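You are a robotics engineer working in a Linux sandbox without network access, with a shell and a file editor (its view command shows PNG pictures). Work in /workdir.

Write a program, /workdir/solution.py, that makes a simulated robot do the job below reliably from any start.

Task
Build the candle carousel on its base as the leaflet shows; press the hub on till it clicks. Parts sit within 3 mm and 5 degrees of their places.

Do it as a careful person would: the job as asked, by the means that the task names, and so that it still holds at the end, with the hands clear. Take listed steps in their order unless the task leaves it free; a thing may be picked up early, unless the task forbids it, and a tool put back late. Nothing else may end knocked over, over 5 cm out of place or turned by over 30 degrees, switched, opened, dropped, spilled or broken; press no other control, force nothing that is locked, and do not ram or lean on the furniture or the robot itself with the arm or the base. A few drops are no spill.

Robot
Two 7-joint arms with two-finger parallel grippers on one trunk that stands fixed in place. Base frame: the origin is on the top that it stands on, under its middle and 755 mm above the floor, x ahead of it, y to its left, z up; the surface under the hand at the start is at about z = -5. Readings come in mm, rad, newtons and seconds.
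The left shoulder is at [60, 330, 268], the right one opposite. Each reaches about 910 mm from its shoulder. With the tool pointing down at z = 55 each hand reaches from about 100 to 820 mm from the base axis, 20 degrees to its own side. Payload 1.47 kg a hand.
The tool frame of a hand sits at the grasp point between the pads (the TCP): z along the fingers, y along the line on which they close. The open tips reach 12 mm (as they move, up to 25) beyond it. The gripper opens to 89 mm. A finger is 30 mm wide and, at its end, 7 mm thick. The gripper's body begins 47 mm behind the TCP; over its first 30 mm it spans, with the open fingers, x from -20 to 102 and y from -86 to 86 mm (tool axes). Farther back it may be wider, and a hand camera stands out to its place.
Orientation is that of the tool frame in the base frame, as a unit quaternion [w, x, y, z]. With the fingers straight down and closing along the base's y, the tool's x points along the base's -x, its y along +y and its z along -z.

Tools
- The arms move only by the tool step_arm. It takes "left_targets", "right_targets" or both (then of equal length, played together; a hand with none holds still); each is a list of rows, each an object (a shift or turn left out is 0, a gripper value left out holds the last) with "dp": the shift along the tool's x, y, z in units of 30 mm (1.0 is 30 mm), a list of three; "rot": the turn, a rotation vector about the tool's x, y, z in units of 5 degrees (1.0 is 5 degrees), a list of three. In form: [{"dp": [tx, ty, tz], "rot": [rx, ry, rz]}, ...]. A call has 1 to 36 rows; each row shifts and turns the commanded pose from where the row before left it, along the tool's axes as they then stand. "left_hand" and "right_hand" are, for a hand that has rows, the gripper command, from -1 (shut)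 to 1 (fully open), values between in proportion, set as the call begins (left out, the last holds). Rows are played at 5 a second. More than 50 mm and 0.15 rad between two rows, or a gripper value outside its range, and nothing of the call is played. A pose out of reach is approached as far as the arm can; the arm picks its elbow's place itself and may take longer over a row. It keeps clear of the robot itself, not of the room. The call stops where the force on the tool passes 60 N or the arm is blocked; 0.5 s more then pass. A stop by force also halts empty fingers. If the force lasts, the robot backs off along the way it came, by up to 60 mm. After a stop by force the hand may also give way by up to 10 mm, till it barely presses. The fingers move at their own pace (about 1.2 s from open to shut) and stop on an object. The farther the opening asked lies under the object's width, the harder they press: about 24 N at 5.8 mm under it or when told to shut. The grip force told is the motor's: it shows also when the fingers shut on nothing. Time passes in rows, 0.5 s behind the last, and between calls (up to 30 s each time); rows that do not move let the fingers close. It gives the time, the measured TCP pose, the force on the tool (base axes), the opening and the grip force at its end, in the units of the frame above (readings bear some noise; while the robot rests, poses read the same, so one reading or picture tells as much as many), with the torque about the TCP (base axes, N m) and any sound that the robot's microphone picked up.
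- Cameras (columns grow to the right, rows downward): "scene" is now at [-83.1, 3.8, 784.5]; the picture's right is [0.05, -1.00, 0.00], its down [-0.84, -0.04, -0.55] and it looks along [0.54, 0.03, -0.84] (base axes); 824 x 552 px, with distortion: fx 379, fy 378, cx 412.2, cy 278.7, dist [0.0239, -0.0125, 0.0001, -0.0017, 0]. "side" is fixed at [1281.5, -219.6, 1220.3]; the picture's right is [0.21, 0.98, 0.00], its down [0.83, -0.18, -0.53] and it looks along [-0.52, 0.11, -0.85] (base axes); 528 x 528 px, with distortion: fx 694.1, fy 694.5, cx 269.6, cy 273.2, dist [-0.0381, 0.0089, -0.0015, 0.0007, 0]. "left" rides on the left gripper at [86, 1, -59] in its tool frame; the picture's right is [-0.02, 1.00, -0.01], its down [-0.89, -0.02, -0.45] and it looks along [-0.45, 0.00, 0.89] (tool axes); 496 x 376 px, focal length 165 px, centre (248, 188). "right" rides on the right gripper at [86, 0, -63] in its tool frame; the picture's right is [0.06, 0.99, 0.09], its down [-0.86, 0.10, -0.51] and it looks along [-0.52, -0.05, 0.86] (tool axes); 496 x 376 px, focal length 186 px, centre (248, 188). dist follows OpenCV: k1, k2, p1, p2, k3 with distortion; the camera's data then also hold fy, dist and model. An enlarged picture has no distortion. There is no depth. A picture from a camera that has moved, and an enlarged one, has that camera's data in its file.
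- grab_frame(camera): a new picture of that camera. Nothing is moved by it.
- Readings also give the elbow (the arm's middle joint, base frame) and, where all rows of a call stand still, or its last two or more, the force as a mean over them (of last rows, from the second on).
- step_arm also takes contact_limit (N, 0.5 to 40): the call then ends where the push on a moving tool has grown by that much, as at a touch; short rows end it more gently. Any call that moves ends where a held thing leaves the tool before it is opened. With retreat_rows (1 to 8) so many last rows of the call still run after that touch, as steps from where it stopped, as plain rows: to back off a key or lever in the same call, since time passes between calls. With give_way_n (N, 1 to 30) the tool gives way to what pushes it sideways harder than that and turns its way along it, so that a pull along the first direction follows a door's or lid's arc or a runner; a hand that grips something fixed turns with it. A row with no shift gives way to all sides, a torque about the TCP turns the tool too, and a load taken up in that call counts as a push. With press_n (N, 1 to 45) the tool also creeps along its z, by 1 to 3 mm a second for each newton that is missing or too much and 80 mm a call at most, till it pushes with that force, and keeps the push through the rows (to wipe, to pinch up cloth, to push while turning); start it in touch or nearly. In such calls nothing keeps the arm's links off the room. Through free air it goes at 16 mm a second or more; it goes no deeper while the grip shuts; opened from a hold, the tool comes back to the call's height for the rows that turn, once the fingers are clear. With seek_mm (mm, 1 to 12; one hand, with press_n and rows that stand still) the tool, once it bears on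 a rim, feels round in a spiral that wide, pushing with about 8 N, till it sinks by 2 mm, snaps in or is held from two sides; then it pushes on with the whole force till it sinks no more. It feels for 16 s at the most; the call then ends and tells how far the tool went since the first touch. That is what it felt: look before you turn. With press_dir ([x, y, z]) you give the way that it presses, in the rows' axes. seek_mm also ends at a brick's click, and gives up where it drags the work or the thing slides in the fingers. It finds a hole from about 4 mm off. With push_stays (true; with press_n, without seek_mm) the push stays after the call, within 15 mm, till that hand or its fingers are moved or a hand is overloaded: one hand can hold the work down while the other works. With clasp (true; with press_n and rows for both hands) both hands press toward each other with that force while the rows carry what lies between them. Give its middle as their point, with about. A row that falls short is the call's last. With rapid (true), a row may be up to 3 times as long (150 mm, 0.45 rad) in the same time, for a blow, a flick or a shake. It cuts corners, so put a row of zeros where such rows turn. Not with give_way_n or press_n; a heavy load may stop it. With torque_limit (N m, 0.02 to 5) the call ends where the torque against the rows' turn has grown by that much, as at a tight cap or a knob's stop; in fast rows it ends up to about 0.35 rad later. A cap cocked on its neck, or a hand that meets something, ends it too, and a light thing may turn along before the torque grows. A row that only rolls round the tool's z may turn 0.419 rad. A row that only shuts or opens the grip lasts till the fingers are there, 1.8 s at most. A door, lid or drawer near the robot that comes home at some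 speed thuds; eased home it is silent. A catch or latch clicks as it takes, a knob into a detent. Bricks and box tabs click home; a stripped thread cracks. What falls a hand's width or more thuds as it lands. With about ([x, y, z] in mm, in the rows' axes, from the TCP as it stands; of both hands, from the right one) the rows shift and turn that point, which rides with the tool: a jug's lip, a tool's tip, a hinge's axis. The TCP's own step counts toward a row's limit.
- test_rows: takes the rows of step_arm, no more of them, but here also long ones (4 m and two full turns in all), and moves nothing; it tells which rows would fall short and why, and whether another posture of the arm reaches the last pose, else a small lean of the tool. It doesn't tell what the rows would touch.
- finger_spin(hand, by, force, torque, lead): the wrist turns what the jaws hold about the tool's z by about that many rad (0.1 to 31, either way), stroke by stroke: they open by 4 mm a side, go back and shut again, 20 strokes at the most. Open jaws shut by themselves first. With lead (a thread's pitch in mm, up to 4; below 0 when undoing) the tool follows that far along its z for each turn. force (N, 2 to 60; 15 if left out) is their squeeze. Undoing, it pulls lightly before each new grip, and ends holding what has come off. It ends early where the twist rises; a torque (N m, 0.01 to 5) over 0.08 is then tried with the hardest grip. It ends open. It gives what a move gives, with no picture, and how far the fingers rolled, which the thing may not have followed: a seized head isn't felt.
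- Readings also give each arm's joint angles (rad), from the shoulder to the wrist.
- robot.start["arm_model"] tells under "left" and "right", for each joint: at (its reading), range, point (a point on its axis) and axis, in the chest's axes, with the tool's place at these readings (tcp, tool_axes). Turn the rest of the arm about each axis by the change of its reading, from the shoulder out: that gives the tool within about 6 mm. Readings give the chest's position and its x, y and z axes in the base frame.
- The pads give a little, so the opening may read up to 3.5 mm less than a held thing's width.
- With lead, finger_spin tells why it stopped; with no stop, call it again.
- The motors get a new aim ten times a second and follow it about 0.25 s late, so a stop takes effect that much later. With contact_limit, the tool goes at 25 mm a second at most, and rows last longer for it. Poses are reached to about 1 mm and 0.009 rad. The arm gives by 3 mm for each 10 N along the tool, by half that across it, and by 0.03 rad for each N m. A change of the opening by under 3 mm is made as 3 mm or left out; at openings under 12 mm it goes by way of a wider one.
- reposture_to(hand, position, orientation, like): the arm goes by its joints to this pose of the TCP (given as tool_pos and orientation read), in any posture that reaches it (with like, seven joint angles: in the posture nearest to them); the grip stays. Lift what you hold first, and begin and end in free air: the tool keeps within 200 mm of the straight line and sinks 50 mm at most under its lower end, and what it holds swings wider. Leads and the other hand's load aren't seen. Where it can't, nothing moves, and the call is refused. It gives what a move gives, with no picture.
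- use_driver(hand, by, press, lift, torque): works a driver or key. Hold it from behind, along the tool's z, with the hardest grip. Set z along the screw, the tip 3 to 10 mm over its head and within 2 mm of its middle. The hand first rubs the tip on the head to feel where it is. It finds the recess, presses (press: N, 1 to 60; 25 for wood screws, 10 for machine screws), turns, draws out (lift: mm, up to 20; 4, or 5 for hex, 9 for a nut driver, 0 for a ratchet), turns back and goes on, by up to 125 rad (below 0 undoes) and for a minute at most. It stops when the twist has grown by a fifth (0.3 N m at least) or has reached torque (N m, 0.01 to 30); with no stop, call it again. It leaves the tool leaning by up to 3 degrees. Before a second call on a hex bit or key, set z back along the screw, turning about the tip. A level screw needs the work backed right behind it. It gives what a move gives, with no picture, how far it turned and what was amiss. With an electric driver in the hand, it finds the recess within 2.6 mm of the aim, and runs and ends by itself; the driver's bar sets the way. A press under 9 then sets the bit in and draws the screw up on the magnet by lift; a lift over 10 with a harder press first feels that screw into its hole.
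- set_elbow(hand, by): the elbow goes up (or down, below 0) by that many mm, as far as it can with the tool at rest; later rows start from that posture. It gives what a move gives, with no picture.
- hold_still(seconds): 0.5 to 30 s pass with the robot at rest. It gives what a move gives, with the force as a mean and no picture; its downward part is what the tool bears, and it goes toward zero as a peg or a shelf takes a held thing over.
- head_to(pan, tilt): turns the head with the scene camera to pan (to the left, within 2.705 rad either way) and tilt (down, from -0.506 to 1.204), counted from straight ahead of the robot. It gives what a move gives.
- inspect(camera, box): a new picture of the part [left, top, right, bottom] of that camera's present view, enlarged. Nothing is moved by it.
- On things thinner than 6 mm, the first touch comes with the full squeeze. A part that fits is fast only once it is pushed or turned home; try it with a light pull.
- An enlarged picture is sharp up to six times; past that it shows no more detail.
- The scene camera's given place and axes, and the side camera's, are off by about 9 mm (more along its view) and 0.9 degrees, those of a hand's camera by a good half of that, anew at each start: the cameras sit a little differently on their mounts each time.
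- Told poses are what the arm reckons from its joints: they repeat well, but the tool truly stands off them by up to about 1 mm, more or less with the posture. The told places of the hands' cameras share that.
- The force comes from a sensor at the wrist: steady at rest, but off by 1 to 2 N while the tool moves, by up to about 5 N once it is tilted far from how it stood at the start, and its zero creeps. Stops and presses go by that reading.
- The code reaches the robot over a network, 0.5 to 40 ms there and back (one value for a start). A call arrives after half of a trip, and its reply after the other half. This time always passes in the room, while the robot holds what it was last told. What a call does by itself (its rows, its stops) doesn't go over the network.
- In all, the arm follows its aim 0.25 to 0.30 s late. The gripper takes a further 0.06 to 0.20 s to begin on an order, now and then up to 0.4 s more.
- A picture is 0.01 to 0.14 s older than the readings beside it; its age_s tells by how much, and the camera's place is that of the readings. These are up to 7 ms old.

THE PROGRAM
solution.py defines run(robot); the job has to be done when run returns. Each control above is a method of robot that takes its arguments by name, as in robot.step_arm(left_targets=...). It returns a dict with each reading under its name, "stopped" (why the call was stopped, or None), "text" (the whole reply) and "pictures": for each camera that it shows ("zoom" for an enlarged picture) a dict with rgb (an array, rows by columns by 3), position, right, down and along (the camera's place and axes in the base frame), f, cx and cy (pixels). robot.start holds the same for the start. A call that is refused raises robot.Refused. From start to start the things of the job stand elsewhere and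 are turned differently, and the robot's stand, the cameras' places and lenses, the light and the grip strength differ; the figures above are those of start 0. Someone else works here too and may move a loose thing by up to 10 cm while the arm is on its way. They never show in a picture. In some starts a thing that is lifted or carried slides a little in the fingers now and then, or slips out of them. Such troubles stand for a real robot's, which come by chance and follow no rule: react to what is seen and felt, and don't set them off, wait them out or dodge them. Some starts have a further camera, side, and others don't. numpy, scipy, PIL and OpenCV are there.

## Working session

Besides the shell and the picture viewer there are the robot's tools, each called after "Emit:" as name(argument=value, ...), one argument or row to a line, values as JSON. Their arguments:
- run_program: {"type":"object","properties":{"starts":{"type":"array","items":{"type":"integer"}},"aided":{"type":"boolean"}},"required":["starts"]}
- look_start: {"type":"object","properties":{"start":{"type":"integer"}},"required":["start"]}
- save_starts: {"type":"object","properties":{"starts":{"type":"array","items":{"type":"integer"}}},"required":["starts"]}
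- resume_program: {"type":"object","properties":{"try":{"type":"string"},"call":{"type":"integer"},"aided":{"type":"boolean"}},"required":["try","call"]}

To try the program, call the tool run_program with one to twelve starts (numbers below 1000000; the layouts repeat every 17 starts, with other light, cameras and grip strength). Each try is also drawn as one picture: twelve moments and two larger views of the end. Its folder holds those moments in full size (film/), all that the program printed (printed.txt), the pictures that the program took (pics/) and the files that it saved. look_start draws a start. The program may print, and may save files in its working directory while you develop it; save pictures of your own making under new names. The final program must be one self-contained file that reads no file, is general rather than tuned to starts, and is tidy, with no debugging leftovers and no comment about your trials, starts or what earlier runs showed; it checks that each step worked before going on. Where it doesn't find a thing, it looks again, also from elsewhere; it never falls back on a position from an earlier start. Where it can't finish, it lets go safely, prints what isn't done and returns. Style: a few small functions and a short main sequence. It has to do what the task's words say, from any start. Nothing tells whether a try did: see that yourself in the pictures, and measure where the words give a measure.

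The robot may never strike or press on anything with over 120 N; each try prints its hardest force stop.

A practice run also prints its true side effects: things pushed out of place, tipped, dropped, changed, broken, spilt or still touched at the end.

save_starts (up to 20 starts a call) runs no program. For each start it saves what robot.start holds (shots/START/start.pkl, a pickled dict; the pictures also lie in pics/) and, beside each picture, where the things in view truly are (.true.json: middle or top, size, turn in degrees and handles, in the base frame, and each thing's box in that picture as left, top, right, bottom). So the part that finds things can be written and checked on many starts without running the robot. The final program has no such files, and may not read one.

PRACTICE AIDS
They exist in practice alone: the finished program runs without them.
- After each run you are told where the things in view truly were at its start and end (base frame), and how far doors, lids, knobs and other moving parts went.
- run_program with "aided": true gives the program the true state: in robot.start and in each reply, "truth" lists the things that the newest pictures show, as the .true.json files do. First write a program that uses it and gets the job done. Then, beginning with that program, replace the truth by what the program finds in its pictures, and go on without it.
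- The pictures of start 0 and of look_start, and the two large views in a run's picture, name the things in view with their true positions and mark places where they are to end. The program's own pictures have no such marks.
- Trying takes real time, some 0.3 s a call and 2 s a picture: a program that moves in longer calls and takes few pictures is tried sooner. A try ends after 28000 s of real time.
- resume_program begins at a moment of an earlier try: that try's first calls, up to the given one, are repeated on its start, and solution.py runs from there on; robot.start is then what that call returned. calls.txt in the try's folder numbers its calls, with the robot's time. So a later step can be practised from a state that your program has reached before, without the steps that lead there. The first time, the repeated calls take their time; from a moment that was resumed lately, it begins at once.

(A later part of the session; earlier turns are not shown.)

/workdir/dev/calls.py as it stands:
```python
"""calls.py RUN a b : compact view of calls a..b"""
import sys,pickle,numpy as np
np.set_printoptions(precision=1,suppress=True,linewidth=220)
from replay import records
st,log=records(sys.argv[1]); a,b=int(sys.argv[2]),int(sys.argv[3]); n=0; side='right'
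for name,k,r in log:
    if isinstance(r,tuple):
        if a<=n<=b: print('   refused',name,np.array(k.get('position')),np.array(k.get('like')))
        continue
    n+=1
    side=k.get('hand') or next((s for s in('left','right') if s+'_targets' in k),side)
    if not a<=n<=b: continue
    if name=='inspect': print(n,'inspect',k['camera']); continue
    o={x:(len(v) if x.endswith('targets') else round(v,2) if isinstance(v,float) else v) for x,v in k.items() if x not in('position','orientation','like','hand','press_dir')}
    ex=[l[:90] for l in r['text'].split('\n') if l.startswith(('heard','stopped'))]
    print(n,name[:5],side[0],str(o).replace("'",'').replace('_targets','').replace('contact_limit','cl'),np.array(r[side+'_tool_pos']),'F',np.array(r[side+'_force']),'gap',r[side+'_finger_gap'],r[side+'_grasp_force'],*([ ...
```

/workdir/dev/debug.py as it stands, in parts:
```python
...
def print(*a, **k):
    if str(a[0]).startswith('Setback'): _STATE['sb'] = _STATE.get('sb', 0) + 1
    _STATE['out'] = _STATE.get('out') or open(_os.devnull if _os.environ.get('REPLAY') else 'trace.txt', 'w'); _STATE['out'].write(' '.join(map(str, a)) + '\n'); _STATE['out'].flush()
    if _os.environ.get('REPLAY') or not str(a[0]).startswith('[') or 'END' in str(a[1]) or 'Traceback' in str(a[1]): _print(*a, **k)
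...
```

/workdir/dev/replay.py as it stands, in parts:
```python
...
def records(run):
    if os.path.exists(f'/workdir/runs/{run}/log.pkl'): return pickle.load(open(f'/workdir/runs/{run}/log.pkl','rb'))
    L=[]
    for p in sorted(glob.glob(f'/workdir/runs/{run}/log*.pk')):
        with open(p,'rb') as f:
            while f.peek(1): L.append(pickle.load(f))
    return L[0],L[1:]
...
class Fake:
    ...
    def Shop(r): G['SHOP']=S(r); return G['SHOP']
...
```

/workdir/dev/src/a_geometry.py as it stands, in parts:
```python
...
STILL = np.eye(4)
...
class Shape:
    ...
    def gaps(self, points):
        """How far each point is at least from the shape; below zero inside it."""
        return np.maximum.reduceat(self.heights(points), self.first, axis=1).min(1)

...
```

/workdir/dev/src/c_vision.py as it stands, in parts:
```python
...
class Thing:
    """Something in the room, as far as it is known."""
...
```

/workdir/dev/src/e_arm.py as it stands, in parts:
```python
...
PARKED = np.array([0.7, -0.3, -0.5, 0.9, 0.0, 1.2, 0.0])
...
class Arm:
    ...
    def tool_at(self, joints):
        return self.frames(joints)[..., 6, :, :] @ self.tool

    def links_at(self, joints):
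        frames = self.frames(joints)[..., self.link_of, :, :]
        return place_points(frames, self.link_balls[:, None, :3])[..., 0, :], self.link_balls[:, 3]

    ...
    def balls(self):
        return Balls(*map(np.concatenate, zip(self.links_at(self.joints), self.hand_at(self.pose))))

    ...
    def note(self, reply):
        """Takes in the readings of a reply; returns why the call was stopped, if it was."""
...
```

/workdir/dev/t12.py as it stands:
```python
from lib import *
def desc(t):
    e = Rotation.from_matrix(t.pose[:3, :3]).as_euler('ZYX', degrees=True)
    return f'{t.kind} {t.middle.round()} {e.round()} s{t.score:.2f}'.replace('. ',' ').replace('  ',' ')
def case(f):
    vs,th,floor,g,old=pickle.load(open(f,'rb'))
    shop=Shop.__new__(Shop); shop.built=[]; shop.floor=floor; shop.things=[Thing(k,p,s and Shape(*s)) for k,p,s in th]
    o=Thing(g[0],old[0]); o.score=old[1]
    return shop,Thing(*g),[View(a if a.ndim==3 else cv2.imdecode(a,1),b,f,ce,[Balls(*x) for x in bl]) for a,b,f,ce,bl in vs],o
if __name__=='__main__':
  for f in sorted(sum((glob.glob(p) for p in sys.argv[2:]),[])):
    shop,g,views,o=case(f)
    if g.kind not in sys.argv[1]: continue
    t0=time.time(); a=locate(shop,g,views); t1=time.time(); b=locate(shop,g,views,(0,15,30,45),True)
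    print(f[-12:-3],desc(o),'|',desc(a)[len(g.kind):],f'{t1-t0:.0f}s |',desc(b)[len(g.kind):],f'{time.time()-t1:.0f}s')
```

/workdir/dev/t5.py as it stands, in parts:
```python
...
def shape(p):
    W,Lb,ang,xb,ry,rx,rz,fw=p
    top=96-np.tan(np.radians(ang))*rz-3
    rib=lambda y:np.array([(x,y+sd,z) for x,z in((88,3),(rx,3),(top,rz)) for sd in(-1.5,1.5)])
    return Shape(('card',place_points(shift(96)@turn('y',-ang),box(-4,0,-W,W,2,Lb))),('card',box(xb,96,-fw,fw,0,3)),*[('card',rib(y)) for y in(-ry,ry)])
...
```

```bash
cd /workdir/dev; cat debug.py faults.py; cat t16.py; cat ed.py; ls /workdir; ls /workdir/runs 2>/dev/null | tail -20
```

```text
# ======== DEV ONLY ========
import pickle as _pk, time as _tm, traceback as _tb, sys as _sys, os as _os
np.set_printoptions(precision=2, suppress=True, linewidth=200)
_LOG, _T0, _N, _STATE = [], _tm.time(), [0], {}
def _say(*a): print(f'[{_N[0]}]', *a, flush=True)
def _keep(x):
    if not _os.environ.get('REPLAY'):
        with open(f'log{_N[0] // 100:02d}.pk', 'ab') as f: _pk.dump(x, f)
class _Spy:
    def __init__(s, r): s._r = r; s.start = r.start; s.Refused = r.Refused
    def __getattr__(s, n):
        def call(**k):
            try: rep = getattr(s._r, n)(**k)
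            except s.Refused as e:
                _keep((n, k, e.args)); _say('REFUSED', n, str(e)[:200]); raise
            _N[0] += 1
            small = dict(rep); small['pictures'] = {c: dict(p, rgb=cv2.imencode('.png', p['rgb'])[1]) for c, p in (rep.get('pictures') or {}).items()}
            _keep((n, k, small))
            if 't' in rep: _STATE['last'] = rep
            extra = [l for l in rep.get('text', '').split('\n') if l.startswith(('heard', 'stopped')) and 'as much as was asked' not in l]
            if extra: _say('   !', n, ' | '.join(extra)[:260])
            return rep
        return call
def _draw(view, things, others):
    im = view.rgb[:, :, ::-1].copy()
    for t in things:
        if (t.middle - view.eye) @ view.pose[:3, 2] < 5: continue
        m = Match(t, view, 0.8, others)
        if not len(m.points): continue
        for u, v in zip(view.project(m.points), m.pull(np.zeros(len(m.points)))[1]):
            x, y = u.round().astype(int); im[y:y + 1, x:x + 1] = (255, 255, 0) if v > .4 else (255, 0, 255)
    return cv2.resize(im, (int(im.shape[1] * 376 / im.shape[0]), 376), interpolation=cv2.INTER_AREA)
def _pic(name, views, things, others):
    if _os.environ.get('NOPIC'): return
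    cv2.imwrite(f'd{_N[0]:04d}_{name}.jpg', np.hstack([_draw(v, things, others) for v in views]), [1, 93])
def _desc(t):
    e = Rotation.from_matrix(t.pose[:3, :3]).as_euler('ZYX', degrees=True)
    return f'{t.kind} {t.middle.round(1)} ypr{e.round(1)} s{t.score:.2f}'
def _tw(p): return f'{p[:3,3].round(2)} {np.degrees(rotation_vector(p)).round(2)}'
def _after(name):
    def deco(g):
        f = globals()[name]
        def w(*a, **k):
            t = _tm.process_time(); r = f(*a, **k); _STATE['dt'] = _tm.process_time() - t; g(r, *a, **k); return r
        globals()[name] = w
    return deco
@_after('calibrate')
def _(r, shop, arm, *a): _say('calibrated', arm.side, _tw(arm.camera.mount), _desc(shop.the('base')))
@_after('take_stock')
def _(r, shop, views):
    _say('head', _tw(shop.head.mount), 'tiles', len(views), 'stock', ' '.join(f'{t.kind[:4]}{t.score:.2f}' for t in shop.things[3:]))
    v = from_above(views, shop.floor, *TABLE, 1.0); im = v.rgb[:, :, ::-1].copy()
    for t in shop.things:
        for u in v.project(Match(t, v, 1, shop.things).points): cv2.circle(im, u.round().astype(int).tolist(), 1, (255, 0, 255), -1)
    cv2.imwrite(f'd{_N[0]:04d}_stock.jpg', np.rot90(im))
@_after('study')
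def _(r, shop, guess):
    _say('study', _desc(guess), '->', _desc(r[0]) if r[0] else None, f"{_STATE['dt']:.1f}s"); _pic('study_' + guess.kind, r[1], shop.things + ([] if r[0] else [guess]), shop.things)
def _views(views): return [(cv2.imencode('.png', v.rgb)[1], v.pose, v.focal, v.centre, [(b.centres, b.radii) for b in v.blockers]) for v in views]
def _things(shop): return [(t.kind, t.pose, t.shape.pieces if t.kind == 'mat' else None) for t in shop.things]
@_after('locate')
def _(r, shop, guess, views, *a, **k):
    if a or k: _say('  anyhow', _desc(r))
    elif not _os.environ.get('REPLAY'): _pk.dump((_views(views), _things(shop), shop.floor, (guess.kind, guess.pose), (r.pose, r.score)), open(f'case{_N[0]:04d}.pk', 'wb'))
@_after('plan_direct')
def _(r, shop, part, *a):
    if _STATE.get('pn') == _N[0]: return
    _STATE['pn'] = _N[0]
    if not r.arm: return _say('plan none', {k.side: len(v) for k, v in a[0].items()})
    e = Rotation.from_matrix((turn('y', 180) @ r.grip.pose)[:3, :3]).as_euler('ZXY', degrees=True)
    _say(f'plan {r.cost:.1f} {r.arm.side} at{r.grip.point} spin/roll/pitch{e.round()} early{r.grip.early:.1f} lean{180 - tilt_of(r.tool):.0f}', f"{_STATE['dt']:.1f}s")
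@_after('take_hold')
def _(r, shop, part, plan, *a): _say('held', _desc(part), 'gap', plan.arm.gap, 'off', (plan.arm.pose - plan.tool)[:3, 3].round(1), 'q', plan.arm.joints)
_fc = follow_carousel
def follow_carousel(shop, views, *a, **k):
    b = shop.the('base').pose; an = rotor_angle(shop) if shop.built else 0
    try: _fc(shop, views, *a, **k)
    except Astray: _pic('astray', views[:3], [shop.the('base'), *shop.built], shop.things); raise
    d = inv(b) @ shop.the('base').pose; dp = (shop.the("base").pose - b)[:3, 3]; da = rotor_angle(shop) - an if shop.built else 0
    if norm(dp) > 1.5 or abs(heading(d[:, 0])) > 1 or abs(da) > 2: _say(f'  carousel moved {dp.round(2)} {heading(d[:, 0]):.2f}', f'rotor {an:.1f}->{an + da:.1f}')
_fh = find_in_hand
def find_in_hand(shop, arm, views, *a):
    b = inv(arm.hold); r = _fh(shop, arm, views, *a); c = inv(arm.hold)
    _say(f'  in hand s{r:.2f}', [round(float(agreement(arm.load, [v], shop.things)), 2) for v in views], 'contact moved', (place_points(c, arm.grip.point) - place_points(b, arm.grip.point)).round(2), 'rot', np.degrees(rotation_vector(c @ inv(b))).round(1), 'lean', round(180 - tilt_of(arm.pose)), 'q', arm.joints)
    _pic('hover_' + arm.load.kind, views, [arm.load, shop.the('base'), *shop.built], shop.things); return r
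_li = lower_into
def lower_into(shop, arm, seat, nudges):
    g = arm.glide; goal = seat @ arm.hold
    def glide(t, pace=20.0, **k):
        s = g(t, pace, **k)
        if pace < 2: _say('    down', k['contact_limit'], 'stop' if s else 'free', (arm.pose - goal)[:3, 3].round(2), 'F', np.array(_STATE['last'][arm.side + '_force']))
        return s
    arm.glide = glide
    try: return _li(shop, arm, seat, nudges)
    finally: del arm.glide
_mf = misfit
def misfit(part, pose):
    m = _mf(part, pose)
    if .6 < m < 5: _say(f'  misfit {part.kind} {m:.2f}', (part.middle - part.copy(pose).middle).round(1), f'tilt {tilt_of(part.pose):.1f}')
    return m
_cf = confirm
def confirm(shop, part, views):
    r = _cf(shop, part, views)
    if not r or len(views) == 2: _say('confirm', part.kind, r, [round(float(agreement(part, [v], shop.things)), 2) for v in views]); _pic('confirm_' + part.kind, views, [part], shop.things)
    return r
@_after('plan_detour')
def _(r, shop, part, *a): _say('detour', round(r.cost, 1), r.arm.side, r.grip.point, f'lean{180 - tilt_of(r.tool):.0f}', f"{_STATE['dt']:.1f}s")
@_after('find_blocker')
def _(r, shop, part): _say('blocker', r and _desc(r))
@_after('turn_rotor')
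def _(r, shop, by): _say('turned rotor', round(by), '->', round(rotor_angle(shop), 1))
_print = print
def print(*a, **k):
    if str(a[0]).startswith('Setback'): _STATE['sb'] = _STATE.get('sb', 0) + 1
    _STATE['out'] = _STATE.get('out') or open(_os.devnull if _os.environ.get('REPLAY') else 'trace.txt', 'w'); _STATE['out'].write(' '.join(map(str, a)) + '\n'); _STATE['out'].flush()
    if _os.environ.get('REPLAY') or not str(a[0]).startswith('[') or 'END' in str(a[1]) or 'Traceback' in str(a[1]): _print(*a, **k)
_run = run
def run(robot):
    spy = _Spy(robot); _keep(dict(robot.start))
    try: _run(spy)
    except Exception: _say(_tb.format_exc()[-1500:])
    finally:
        _say(f'END setbacks {_STATE.get("sb", 0)} real {_tm.time() - _T0:.0f}s cpu {_tm.process_time():.0f}s sim {_STATE["last"]["t"]}')

_FAULTS = {(357.2, 160.8, 331.3): {'turntable': 20, 'snowman': 20, 'post': 15, 'flip': 62},
           (365.6, 139.7, 340.7): {'turntable': 50, 'fir': 31, 'hub': 13, 'flip': 70},
           (385.2, 71.3, 357.2): {'hover': 1, 'snowman': 36, 'flip': 66}}
_th = take_hold
def take_hold(shop, part, plan, *a):
    _th(shop, part, plan, *a); faults = _FAULTS.get(tuple(shop.robot.start['left_tool_pos']), {}); arm = plan.arm
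    if part.kind in faults and a and tilt_of(part.pose) < 10:
        by = faults.pop(part.kind) - (plan.grip.point[2] - 22 if part.kind in ('snowman', 'fir') else 0)
        _say('FAULT slide', part.kind, by); g = arm.glide
        def glide(t, *p, **k):
            del arm.glide; arm.set_gap(arm.gap + 8); g(shift(z=max(by, 0)) @ arm.pose); arm.set_gap(0)
        arm.glide = glide
_hv = hover
def hover(shop, arm, radius):
    faults = _FAULTS.get(tuple(shop.robot.start['left_tool_pos']), {})
    if arm.load.kind == 'vane' and 'flip' in faults and len(shop.built) in (12, 13) and arm.load.failures == 1:
        keep = RELEASES['vane']; RELEASES['vane'] = [(-8, faults['flip'], h, h / 5) for h in (25, 35, 45)]; _say('FAULT flip')
        faults['n'] = faults.get('n', 0) + 1
        if faults['n'] == 2: del faults['flip']
        try: lay_down(shop, arm)
        finally: RELEASES['vane'] = keep
        raise Setback('flipped')
    r = _hv(shop, arm, radius)
    if faults.pop('hover', 0):
        _say('FAULT drop'); arm.glide(shift(7, 0, 8) @ arm.pose); arm.set_gap(arm.gap + 4); arm.set_gap(0); check_load(shop, arm); r = _hv(shop, arm, radius)
    return r
"""t16.py RUN CASE: plans for a saved study case"""
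from t12 import *
def full(run,n):
    s0,g,views,o=case(f'/workdir/runs/{run}/case{n:04d}.pk')
    class R: Refused=Exception
    r=R(); r.start=pickle.load(open(f'/workdir/runs/{run}/log00.pk','rb'))
    shop=Shop(r); shop.wary=0; shop.floor=s0.floor; shop.things=s0.things+[o]
    for a in shop.arms: a.joints=PARKED.copy()
    for k in PARTS:
        for t in shop.loose(k):
            try: t is o or accept_if_seated(shop,t)
            except (StopIteration,ValueError): pass
    return shop,o,views
def gd(p):
    if not p.arm: return 'none'
    e=Rotation.from_matrix((turn('y',180)@p.grip.pose)[:3,:3]).as_euler('ZXY',degrees=True)
    return f'{p.cost:.1f} {p.arm.side} at{p.grip.point} w{p.grip.width} srp{e.round()} off{(inv(p.grip.pose)@np.r_[p.grip.point,1])[:3].round(1)} early{p.grip.early:.0f} lean{180-tilt_of(p.tool):.0f}'
if __name__=='__main__':
    shop,part,views=full(sys.argv[1],int(sys.argv[2]))
    print(desc(part),[t.kind for t in shop.built])
    for t in shop.things:
        if t is not part and norm(t.middle-part.middle)<110: print('  ',desc(t),part.local(t.middle).round(1))
    t0=time.time(); takes={a:ways_to_take(shop,a,part) for a in shop.arms}; print(time.time()-t0)
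    for p in sorted(sum(takes.values(),[]),key=lambda p:p.cost)[:12]: print(gd(p))
    if any(takes.values()): print('direct',gd(plan_direct(shop,part,takes))); print('detour',gd(plan_detour(shop,part,takes)),time.time()-t0)
"""tiny edit helper: sub(file, old, new), between(file, start, end, new)"""
import glob
def path(k): return glob.glob(f'/workdir/dev/src/{k}_*.py')[0] if len(k)==1 else '/workdir/dev/'+k
def sub(k,old,new,n=1):
    p=path(k); s=open(p).read(); assert s.count(old)>=1,('missing',old); assert n==0 or s.count(old)==n,(s.count(old),old); open(p,'w').write(s.replace(old,new))
def between(k,a,b,new):
    p=path(k); s=open(p).read(); i=s.index(a); j=s.index(b,i+1) if b else len(s); open(p,'w').write(s[:i]+new+s[j:])
__pycache__
dev
pics
runs
shots
solution.py
start0
037_start307
037_start308
037_start309
037_start310
037_start314
037_start315
037_start319
038_start208
038_start210
038_start218
038_start224
038_start308
038_start319
039_start101
039_start102
039_start103
039_start311
039_start312
039_start313
replay
```

```bash
cd /workdir/dev; grep -n -i "refus\|blocked\|meet" ../runs/039_start102/trace.txt | cut -c1-330 | head -20; echo; grep -h -i "refused" ../runs/03[3-9]*/trace.txt | sed 's/^\[[0-9]*\]//' | sed 's/[0-9.]\+/N/g' | cut -c1-220 | sort | uniq -c | sort -rn | head; echo; grep -l "other arm" ../runs/0*/trace.txt; cat replay.py | head -40
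```

```text
129:[643] REFUSED reposture_to it found no way there; nothing moved
131:[652]    ! step_arm stopped in row 1 (right hand): the arm was blocked (upper arm on something outside); the commanded pose is now the measured one
134:[655] REFUSED reposture_to it found no way there; nothing moved
135:[660] REFUSED reposture_to it found no way there; nothing moved
136:[665] REFUSED reposture_to it found no way there; nothing moved
138:[670] REFUSED reposture_to it found no way there; nothing moved
140:[675] REFUSED reposture_to it found no way there; nothing moved
142:[680] REFUSED reposture_to it found no way there; nothing moved
144:[685] REFUSED reposture_to it found no way there; nothing moved
146:[690] REFUSED reposture_to it found no way there; nothing moved
148:[695] REFUSED reposture_to it found no way there; nothing moved
150:[700] REFUSED reposture_to it found no way there; nothing moved
152:[705] REFUSED reposture_to it found no way there; nothing moved
154:[710] REFUSED reposture_to it found no way there; nothing moved
156:[715] REFUSED reposture_to it found no way there; nothing moved
158:[720] REFUSED reposture_to it found no way there; nothing moved
160:[725] REFUSED reposture_to it found no way there; nothing moved
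162:[730] REFUSED reposture_to it found no way there; nothing moved
164:[735] REFUSED reposture_to it found no way there; nothing moved
166:[740] REFUSED reposture_to it found no way there; nothing moved

     23  REFUSED reposture_to it found no way there; nothing moved

"""replay.py RUN [stop_call]: runs the current code against the recorded replies; leaves shop in G['SHOP']"""
import sys,os,glob,pickle,cv2,numpy as np
os.environ['REPLAY']='1'
class Stop(BaseException): pass
def records(run):
    if os.path.exists(f'/workdir/runs/{run}/log.pkl'): return pickle.load(open(f'/workdir/runs/{run}/log.pkl','rb'))
    L=[]
    for p in sorted(glob.glob(f'/workdir/runs/{run}/log*.pk')):
        with open(p,'rb') as f:
            while f.peek(1): L.append(pickle.load(f))
    return L[0],L[1:]
def decode(rep):
    return dict(rep,pictures={c:dict(p,rgb=cv2.imdecode(p['rgb'],1)) for c,p in rep['pictures'].items()})
class Fake:
    class Refused(Exception): pass
    def __init__(s,run,stop): s.start,s.log=records(run); s.i=0; s.n=0; s.stop=stop
    def __getattr__(s,n):
        def call(**k):
            if s.i>=len(s.log) or s.n>=s.stop: raise Stop('end')
            name,kw,rep=s.log[s.i]
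            if name!=n: raise Stop(f'diverged at {s.n}: {n} vs recorded {name}')
            s.i+=1
            if isinstance(rep,tuple): raise s.Refused(*rep)
            s.n+=1; return decode(rep)
        return call
def replay(run,stop=99999,old=True,hook=None,quiet=False):
    os.makedirs('/workdir/runs/replay',exist_ok=True); os.chdir('/workdir/runs/replay')
    os.system('rm -f *.jpg')
    G={}
    if old: src=open(f'/workdir/runs/{run}/solution.py').read()
    else: src=''.join(open(f).read() for f in sorted(glob.glob('/workdir/dev/src/*.py')))+open('/workdir/dev/debug.py').read()
    if quiet: os.environ['NOPIC']='1'; G['print']=lambda *a,**k:None
    exec(compile(src,'solution','exec'),G)
    S=G['Shop']
    def Shop(r): G['SHOP']=S(r); return G['SHOP']
    G['Shop']=Shop
    if hook: hook(G)
    try: G['_run'](G['_Spy'](Fake(run,stop)))
    except Stop as e: print('STOP',e)
    return G
```

```bash
cd /workdir/dev; python calls.py 039_start102 632 660 q | cut -c1-260; cat t30.py t31.py t33.py | head -80
```

```text
632 step_ r {right: 6, cl: 6} [ 669.9 -174.2   49.6] F [-0.5 -0.3  0.3] gap 21.1 0.1 q [0.21, 0.74, 0.04, 1.5, 0.03, 0.9, -1.88]
633 step_ r {right: 1, right_hand: -1.0} [ 669.9 -174.3   49.6] F [-0.3 -0.3  0.3] gap 12.0 25.8 q [0.21, 0.74, 0.04, 1.5, 0.03, 0.9, -1.89]
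634 step_ r {right: 5, cl: 15} [ 669.2 -174.1   67.2] F [-0.5 -0.5 -0.4] gap 12.0 26.0 q [0.2, 0.71, 0.04, 1.5, 0.03, 0.93, -1.88]
635 step_ r {right: 3, cl: 15} [ 668.7 -174.   109.3] F [-0.4 -0.2 -0.3] gap 12.0 26.4 q [0.2, 0.65, 0.04, 1.47, 0.03, 1.02, -1.88]
636 hold_ r {seconds: 0.5} [ 668.8 -174.   109.1] F [-0.6 -0.3 -0.1] gap 12.0 26.2 q [0.2, 0.65, 0.04, 1.47, 0.03, 1.02, -1.88]
637 inspect right
638 repos r {} [ 606.1 -105.9  100.3] F [-0.6  0.1  0. ] gap 12.0 26.6 q [0.33, 0.62, 0.19, 1.55, -0.43, 1.12, -1.24]
639 repos r {} [584.1 -75.1 108.1] F [-0.8 -0.1 -0.2] gap 12.0 25.7 q [0.41, 0.61, 0.25, 1.59, -0.64, 1.18, -0.94]
640 repos r {} [567.  -39.4 122.6] F [-1.7 -0.4  0.1] gap 12.0 26.1 q [0.5, 0.59, 0.31, 1.63, -0.86, 1.23, -0.61]
641 repos r {} [552.7   3.2 145.7] F [-2.  -1.1 -0.3] gap 12.0 25.5 q [0.56, 0.57, 0.37, 1.67, -1.07, 1.28, -0.3]
642 repos r {} [531.9  55.4 175.6] F [-2.7 -1.8 -0.8] gap 12.0 26.1 q [0.64, 0.56, 0.44, 1.71, -1.29, 1.34, 0.01]
643 repos r {} [455.  179.7 254.1] F [-3.7 -2.9 -0.8] gap 12.0 26.1 q [0.78, 0.53, 0.58, 1.79, -1.74, 1.44, 0.65]
   refused reposture_to [307.3 249.1 128.6] [ 1.   0.7  0.6  1.8 -1.7  1.5  0.6]
644 step_ r {right: 3} [426.6 199.6 229.1] F [-3.6 -2.7 -1. ] gap 12.0 26.7 q [0.82, 0.57, 0.59, 1.79, -1.74, 1.45, 0.65]
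645 step_ r {right: 3} [400.1 215.  203.4] F [-3.6 -3.  -0.9] gap 12.0 25.7 q [0.86, 0.61, 0.6, 1.79, -1.75, 1.45, 0.65]
646 step_ r {right: 3} [369.5 228.3 178.4] F [-3.4 -2.8 -1. ] gap 12.0 25.8 q [0.91, 0.65, 0.6, 1.79, -1.75, 1.46, 0.65]
647 step_ r {right: 3} [339.3 240.1 153.5] F [-3.3 -3.1 -0.9] gap 12.0 26.1 q [0.94, 0.69, 0.61, 1.8, -1.76, 1.45, 0.65]
648 step_ r {right: 3} [317.5 245.9 136.7] F [-3.3 -3.3 -1. ] gap 12.0 25.7 q [0.98, 0.72, 0.62, 1.8, -1.76, 1.46, 0.65]
649 hold_ r {seconds: 0.5} [317.6 245.9 136.9] F [-3.4 -3.2 -1. ] gap 12.0 25.8 q [0.98, 0.72, 0.62, 1.8, -1.76, 1.46, 0.65]
650 inspect right
651 step_ r {right: 9, cl: 6} [307.6 249.   87. ] F [-3.5 -3.  -0.7] gap 12.0 25.8 q [1.03, 0.86, 0.6, 1.72, -1.78, 1.53, 0.68]
652 step_ r {right: 22, cl: 4} [306.7 252.3  93.6] F [-3.5 -3.1 -1. ] gap 12.0 25.7 q [0.66, 1.25, 1.19, 1.76, -2.26, 1.96, 0.51] stopped in row 1 (right hand): the arm was blocked (upper arm on something outside); the c
653 step_ r {right: 1, right_hand: -0.53} [306.9 252.2  93.6] F [-3.4 -2.9 -0.9] gap 21.1 0.1 q [0.66, 1.25, 1.19, 1.76, -2.26, 1.96, 0.51] heard: thud
654 step_ r {right: 4} [295.5 251.   98.5] F [-3.3 -2.9 -0.8] gap 21.1 0.2 q [0.68, 1.24, 1.2, 1.77, -2.24, 1.98, 0.52]
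655 step_ r {right: 3, cl: 15} [277.5 249.3 103.8] F [-3.4 -3.  -0.8] gap 21.1 0.0 q [0.7, 1.23, 1.21, 1.78, -2.21, 2.01, 0.53]
   refused reposture_to [285.5 253.3 149.1] [ 0.7  1.1  1.2  1.8 -2.1  2.   0.5]
656 step_ r {right: 1} [277.7 249.3 103.7] F [-3.5 -3.  -0.8] gap 21.1 0.1 q [0.7, 1.23, 1.21, 1.78, -2.21, 2.01, 0.53]
657 step_ r {right: 1} [277.7 249.3 103.7] F [-3.4 -2.9 -0.8] gap 21.1 0.1 q [0.7, 1.23, 1.21, 1.78, -2.21, 2.01, 0.53]
658 step_ r {right: 2} [277.7 249.3 103.7] F [-3.4 -3.  -0.9] gap 21.1 0.1 q [0.7, 1.23, 1.21, 1.78, -2.21, 2.01, 0.53]
659 step_ r {right: 2} [277.7 249.3 103.7] F [-3.4 -2.9 -0.8] gap 21.1 0.1 q [0.7, 1.23, 1.21, 1.78, -2.21, 2.01, 0.53]
660 step_ r {right: 3} [277.7 249.3 103.7] F [-3.4 -3.  -0.9] gap 21.1 0.1 q [0.7, 1.23, 1.21, 1.78, -2.21, 2.01, 0.53]
   refused reposture_to [282.1 251.8 159.7] [ 0.7  1.1  1.2  1.8 -2.1  2.   0.5]
"""t30.py RUN: replays to the first refused travel and pickles the state"""
import sys,pickle,resource
from replay import *
run=sys.argv[1]
def hook(G):
    tr=G['travel']
    def travel(shop,arm,joints,target=None):
        try: return tr(shop,arm,joints,target)
        except G['Setback'] as e:
            if 'clear way' not in str(e): raise
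            things=[(t.kind,t.pose,t.shape.pieces if t.kind=='mat' else None) for t in shop.things]
            pickle.dump(dict(things=things,floor=shop.floor,side=arm.side,q=arm.joints,pose=arm.pose,gap=arm.gap,load=shop.things.index(arm.load) if arm.load else None,hold=arm.hold,goal=joints,target=target,start=shop.robot.start),open(f'/workdir/dev/way_{run}.pk','wb'))
            raise Stop('saved')
    G['travel']=travel
    for name in 'find_mat find_large take_stock calibrate_hands find_bumps study ways_to_take plan_direct plan_detour plan_with_turn carry_over spot_parts look'.split():
        def mk(f,name):
            def w(*a,**k):
                b=resource.getrusage(0).ru_maxrss; r=f(*a,**k); c=resource.getrusage(0).ru_maxrss
                if c>b+5000: print('   peak',name,b//1024,'->',c//1024)
                return r
            return w
        G[name]=mk(G[name],name)
replay(run,hook=hook,quiet=True)
import sys,pickle,glob,numpy as np
np.set_printoptions(precision=2,suppress=True,linewidth=220)
G=globals()
exec(''.join(open(f).read() for f in sorted(glob.glob('/workdir/dev/src/*.py'))),G)
def load(run):
    D=pickle.load(open(f'/workdir/dev/way_{run}.pk','rb'))
    class R: start=D['start']; Refused=KeyError
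    shop=Shop(R); shop.floor=D['floor']; shop.wary=0
    shop.things=[Thing(k,p,Shape(*s) if s else None) for k,p,s in D['things']]
    arm=next(a for a in shop.arms if a.side==D['side'])
    for a in shop.arms: a.joints=PARKED.copy()
    arm.joints,arm.pose,arm.gap,arm.hold=D['q'],D['pose'],D['gap'],D['hold']
    arm.load=shop.things[D['load']] if D['load'] is not None else None
    return shop,arm,D
if __name__=='__main__':
  for run in sys.argv[1:]:
    shop,arm,D=load(run)
    names=['table','trunk']+[t.kind for t in shop.besides(arm.load)]
    print(run,'from',arm.joints,arm.pose[:3,3],'to',D['goal'],D['target'][:3,3], 'easel',shop.the('easel').middle)
    joints=D['goal']
    g=gaps_along(shop, arm, np.array([arm.joints, joints])); usual=g.min(0)
    print([(n,g[:,i]) for i,n in enumerate(names) if usual[i]<30])
    stops=[arm.joints,joints]+postures_near(arm,arm.joints)+postures_near(arm,joints)
    for i,s in enumerate(stops):
        gg=gaps_along(shop,arm,s[None])[0]
        a=leg_cost(shop,arm,stops[0],s,usual)[2]; b=leg_cost(shop,arm,s,stops[1],usual)[2]
        print(i,s,names[gg.argmin()],gg.min().round(1),'| from0',names[a.argmin()],a.min().round(1),'| to1',names[b.argmin()],b.min().round(1))
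from t31 import *
for run in sys.argv[1:]:
    shop,arm,D=load(run)
    def sw(j,t=None): print('  leg',j,arm.tool_at(j)[:3,3], gaps_along(shop,arm,np.linspace(arm.joints,j,15)).min().round(1)); arm.joints=j
    arm.swing=sw
    travel(shop,arm,D['goal'],D['target'])
    print()
```

```bash
cd /workdir/dev; ls ../runs/039_start102 | head -5; ls ../runs/039_start102/film; ls ../runs/039_start102/*.png
```

```text
calls.txt
case0085.pk
case0139.pk
case0181.pk
case0233.pk
00_0s.png
01_53s.png
02_88s.png
03_112s.png
04_199s.png
05_252s.png
06_348s.png
07_436s.png
08_602s.png
09_743s.png
10_962s.png
11_1033s.png
../runs/039_start102/film.png
```

```bash
cd /workdir/dev; cat > t48.py <<'E'
import sys,glob,numpy as np
from replay import records
np.set_printoptions(precision=1,suppress=True,linewidth=220)
G=globals()
exec(''.join(open(f).read() for f in sorted(glob.glob('/workdir/dev/src/*.py'))),G)
def armgap(a,b):
    A,B=a.balls(),b.balls()
    d=norm(A.centres[:,None]-B.centres,axis=2)-A.radii[:,None]-B.radii
    i,j=np.unravel_index(d.argmin(),d.shape)
    return d.min(),A.centres[i],A.radii[i],B.centres[j],B.radii[j]
for run in sys.argv[1:]:
    start,log=records(run)
    class R: Refused=KeyError
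    R.start=start; shop=Shop(R); n=0; low=(999,); tr=Thing('trunk',STILL); lowt=(999,)
    for name,kw,rep in log:
        if isinstance(rep,tuple): continue
        n+=1
        if 'left_tool_pos' not in rep: continue
        for a in shop.arms: a.note(rep)
        g=armgap(*shop.arms)
        side=kw.get('hand') or ('left' if 'left_targets' in kw else 'right')
        arm=next(a for a in shop.arms if a.side==side); A=arm.balls(); k=np.r_[arm.link_of>1,np.ones(len(A.radii)-len(arm.link_of),bool)]
        t=(tr.shape.gaps(A.centres)-A.radii)[k]
        if len(sys.argv)==2 and 642<n<657: print(n,*g,'trunk',t.min().round(1),A.centres[k][t.argmin()])
        low=min(low,(g[0].round(1),n)); lowt=min(lowt,(t.min().round(1),n,tuple(A.centres[k][t.argmin()].round())))
    print(run,low,lowt)
    if len(sys.argv)==2:
        for a in shop.arms: 
            a.joints=PARKED; print(a.tool_at(PARKED).round(2)); c,r=a.links_at(PARKED); print(np.c_[c,r,a.link_of][::2])
E
python t48.py 039_start102; python t48.py $(cd ../runs; ls -d 03[789]_*) 
```

```text
643 105.64935837874867 [203.9 198.2 310. ] 46.0 [ 60.  330.1 268.2] 48.0 trunk 124.8 [ 112.4 -161.8  517.6]
644 77.42731527457144 [177.7 206.6 291.8] 46.0 [ 42.  308.6 268.2] 48.0 trunk 113.1 [198.7  55.4 406.4]
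645 52.79413904100261 [152.  211.6 272.3] 46.0 [ 42.  308.6 268.2] 48.0 trunk 85.7 [152.  211.6 272.3]
646 30.520315321134944 [123.4 215.4 254.4] 46.0 [ 42.  308.6 268.2] 48.0 trunk 56.6 [123.4 215.4 254.4]
647 18.720264787517976 [ 97.1 215.3 237.4] 46.0 [ 42.  308.6 268.2] 48.0 trunk 40.3 [ 97.1 215.3 237.4]
648 15.171286107680416 [ 77.8 216.2 222.5] 46.0 [ 42.  308.6 268.2] 48.0 trunk 22.5 [108.2 219.9 211.6]
649 15.171286107680416 [ 77.8 216.2 222.5] 46.0 [ 42.  308.6 268.2] 48.0 trunk 22.5 [108.2 219.9 211.6]
651 14.191860709120022 [106.6 222.5 257.4] 46.0 [ 42.  308.6 268.2] 48.0 trunk -4.3 [ 65.4 228.6 172.7]
652 25.744117945406373 [ 65.3 230.8 180.2] 46.0 [ 42.  308.6 268.2] 48.0 trunk -6.6 [ 65.3 230.8 180.2]
653 25.771245246412903 [ 65.4 230.8 180.2] 46.0 [ 42.  308.6 268.2] 48.0 trunk -6.6 [ 65.4 230.8 180.2]
654 20.745911831997134 [ 95.8 207.3 266.5] 46.0 [ 42.  308.6 268.2] 48.0 trunk -5.3 [ 54.1 229.5 184.8]
655 13.8864258807465 [ 78.3 207.2 272.6] 46.0 [ 42.  308.6 268.2] 48.0 trunk -4.5 [ 67.2 230.8 179.7]
656 13.8864258807465 [ 78.3 207.2 272.6] 46.0 [ 42.  308.6 268.2] 48.0 trunk -4.5 [ 67.2 230.8 179.7]
039_start102 (np.float64(13.9), 655) (np.float64(-6.6), 652, (np.float64(65.0), np.float64(231.0), np.float64(180.0)))
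[[   0.3    0.2    0.9  443.2]
 [  -0.1   -1.     0.2 -335.6]
 [   1.    -0.1   -0.3  889.2]
 [   0.     0.     0.     1. ]]
[[  60.  -329.9  268.2   48.     0. ]
 [  60.  -329.9  268.2   48.     1. ]
 [  13.6 -274.8  268.2   48.     1. ]
 [  -1.6 -292.3  342.2   54.     1. ]
 [  -7.9 -302.1  378.1   49.     1. ]
 [  26.1 -358.5  411.5   49.     1. ]
 [  18.7 -364.7  442.5   46.     2. ]
 [  11.4 -370.8  473.6   48.     2. ]
 [  32.6 -374.7  532.3   48.     2. ]
 [  57.2 -439.5  552.9   48.     3. ]
 [  43.2 -376.7  562.1   48.     3. ]
 [  29.2 -313.9  571.3   48.     3. ]
 [  55.  -389.8  668.9   75.     3. ]
 [  66.8 -394.1  716.5   46.     4. ]
 [ 103.  -393.1  764.3   46.     4. ]
 [ 121.1 -392.6  788.2   42.     4. ]
 [ 157.2 -427.2  820.2   42.     4. ]
 [ 202.3 -443.8  872.7   46.     5. ]
 [ 190.1 -389.1  880.8   46.     5. ]
 [ 190.5 -390.7  880.5   46.     5. ]
 [ 198.7 -396.2  930.7   46.     5. ]
 [ 202.8 -399.   955.7   44.     5. ]
 [ 263.5 -383.   938.9   44.     5. ]]
[[  0.3  -0.2   0.9 443.2]
 [  0.1  -1.   -0.2 335.8]
 [  1.    0.1  -0.3 889.1]
 [  0.    0.    0.    1. ]]
[[ 60.  330.1 268.2  48.    0. ]
 [ 60.  330.1 268.2  48.    1. ]
 [106.4 385.2 268.2  48.    1. ]
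 [ 86.6 397.2 342.2  54.    1. ]
 [ 75.9 401.7 378.1  49.    1. ]
 [ 26.1 358.7 411.5  49.    1. ]
 [ 18.8 364.9 442.5  46.    2. ]
 [ 11.4 371.  473.6  48.    2. ]
 [ 32.6 374.9 532.3  48.    2. ]
 [ 29.2 314.1 571.2  48.    3. ]
 [ 43.2 376.9 562.   48.    3. ]
 [ 57.2 439.7 552.8  48.    3. ]
 [ 55.  390.  668.8  75.    3. ]
 [ 66.8 394.3 716.4  46.    4. ]
 [103.1 393.3 764.3  46.    4. ]
 [121.2 392.8 788.2  42.    4. ]
 [141.5 356.5 830.6  42.    4. ]
 [178.6 337.7 888.2  46.    5. ]
 [190.8 392.5 880.2  46.    5. ]
 [190.5 390.9 880.4  46.    5. ]
 [198.6 396.4 930.6  46.    5. ]
 [202.7 399.2 955.6  44.    5. ]
 [263.5 383.2 938.8  44.    5. ]]
037_start306 (np.float64(100.6), 91) (np.float64(43.4), 67, (np.float64(120.0), np.float64(23.0), np.float64(386.0)))
037_start307 (np.float64(108.7), 75) (np.float64(40.2), 75, (np.float64(67.0), np.float64(84.0), np.float64(448.0)))
037_start308 (np.float64(176.6), 49) (np.float64(59.5), 135, (np.float64(198.0), np.float64(295.0), np.float64(206.0)))
037_start309 (np.float64(113.7), 496) (np.float64(49.5), 495, (np.float64(97.0), np.float64(-65.0), np.float64(414.0)))
037_start310 (np.float64(108.3), 308) (np.float64(61.1), 67, (np.float64(144.0), np.float64(63.0), np.float64(389.0)))
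037_start314 (np.float64(94.0), 61) (np.float64(56.4), 61, (np.float64(129.0), np.float64(52.0), np.float64(526.0)))
037_start315 (np.float64(55.3), 509) (np.float64(26.5), 512, (np.float64(70.0), np.float64(-58.0), np.float64(405.0)))
037_start319 (np.float64(171.0), 45) (np.float64(79.0), 54, (np.float64(136.0), np.float64(75.0), np.float64(416.0)))
038_start208 (np.float64(162.9), 752) (np.float64(80.0), 57, (np.float64(136.0), np.float64(75.0), np.float64(418.0)))
038_start210 (np.float64(163.1), 48) (np.float64(74.5), 48, (np.float64(97.0), np.float64(101.0), np.float64(466.0)))
038_start218 (np.float64(70.6), 717) (np.float64(36.2), 1076, (np.float64(49.0), np.float64(-100.0), np.float64(468.0)))
038_start224 (np.float64(42.9), 378) (np.float64(0.1), 393, (np.float64(91.0), np.float64(-39.0), np.float64(356.0)))
038_start308 (np.float64(158.4), 758) (np.float64(70.2), 49, (np.float64(124.0), np.float64(71.0), np.float64(416.0)))
038_start319 (np.float64(172.8), 46) (np.float64(77.4), 54, (np.float64(135.0), np.float64(74.0), np.float64(415.0)))
039_start101 (np.float64(125.0), 140) (np.float64(77.7), 646, (np.float64(162.0), np.float64(-70.0), np.float64(391.0)))
039_start102 (np.float64(13.9), 655) (np.float64(-6.6), 652, (np.float64(65.0), np.float64(231.0), np.float64(180.0)))
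039_start103 (np.float64(188.0), 713) (np.float64(79.1), 69, (np.float64(93.0), np.float64(114.0), np.float64(481.0)))
039_start311 (np.float64(186.5), 57) (np.float64(87.7), 56, (np.float64(85.0), np.float64(137.0), np.float64(503.0)))
039_start312 (np.float64(182.1), 52) (np.float64(86.1), 746, (np.float64(207.0), np.float64(-303.0), np.float64(24.0)))
039_start313 (np.float64(172.3), 61) (np.float64(77.9), 61, (np.float64(100.0), np.float64(103.0), np.float64(468.0)))
```

View /workdir/runs/039_start102/film/11_1033s.png

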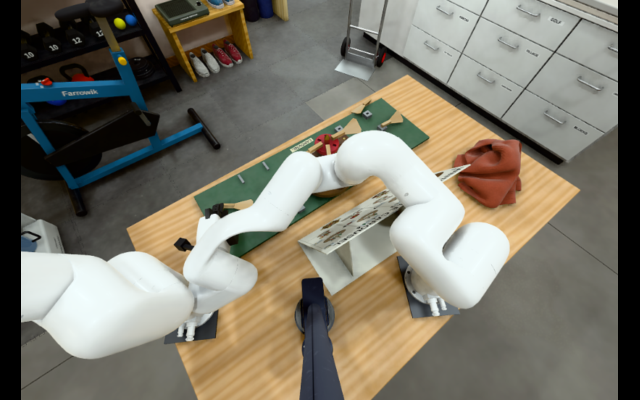

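```bash
cd /workdir/dev; cat > t49.py <<'E'
import sys,glob,numpy as np
from replay import records
D=[]
for run in sys.argv[1:]:
    start,log=records(run); n=0
    for name,kw,rep in log:
        if isinstance(rep,tuple): continue
        n+=1
        if name=='reposture_to':
            d=np.linalg.norm(np.array(kw['position'])-rep[kw['hand']+'_tool_pos']); dq=abs(np.array(kw['like'])-rep[kw['hand']+'_joint angles']).max(); D.append((d,dq))
            if d>5 or dq>.25: print(run,n,round(d,1),round(dq,2),rep['stopped'])
D=np.array(D); print(len(D),np.percentile(D,[50,90,99,99.9,100],axis=0))
E
python t49.py $(cd ../runs; ls -d 03[5-9]_*) | tail -30
```

```text
038_start208 743 0.7 0.32 None
038_start210 776 0.4 0.25 None
038_start218 587 18.0 0.23 stopped (right hand): the held thing left the tool; the commanded pose is now the measured one
038_start218 597 0.7 0.31 None
038_start218 598 0.6 0.46 None
038_start218 629 0.6 0.32 None
038_start218 711 36.3 0.24 stopped (right hand): the held thing left the tool; the commanded pose is now the measured one
038_start218 841 0.6 0.27 None
038_start218 1029 0.6 0.32 None
038_start218 1030 0.5 0.44 None
038_start218 1056 0.2 0.34 None
038_start224 21 0.8 0.27 None
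038_start308 213 0.5 0.3 None
038_start308 752 0.3 0.32 None
038_start319 24 0.7 0.26 None
038_start319 25 0.5 0.32 None
038_start319 705 0.6 0.3 None
039_start311 477 0.5 0.26 None
039_start311 478 0.7 0.31 None
039_start311 479 0.3 0.36 None
039_start311 480 0.4 0.36 None
039_start311 599 0.5 0.26 None
039_start311 600 0.7 0.31 None
039_start313 85 0.8 0.26 None
039_start313 325 0.7 0.35 None
6020 [[6.16171668e-01 2.20000000e-02]
 [1.20058577e+00 8.80400351e-02]
 [2.57005452e+00 2.33006250e-01]
 [3.75564066e+00 3.45966750e-01]
 [3.67481069e+01 4.61750000e-01]]
```

```bash
cd /workdir/dev; grep -h "blocked" ../runs/0[23]*/trace.txt | sed 's/^\[[0-9]*\]//' | sed 's/row [0-9]*/row N/' | cut -c1-150 | sort | uniq -c | sort -rn | head -20; grep -c "blocked" ../runs/0[23]*/trace.txt | grep -v ":0"
```

```text
      4     ! step_arm stopped in row N (right hand): the arm was blocked (upper arm on something outside); the commanded pose is now the measured one
../runs/020_start9/trace.txt:3
../runs/039_start102/trace.txt:1
```

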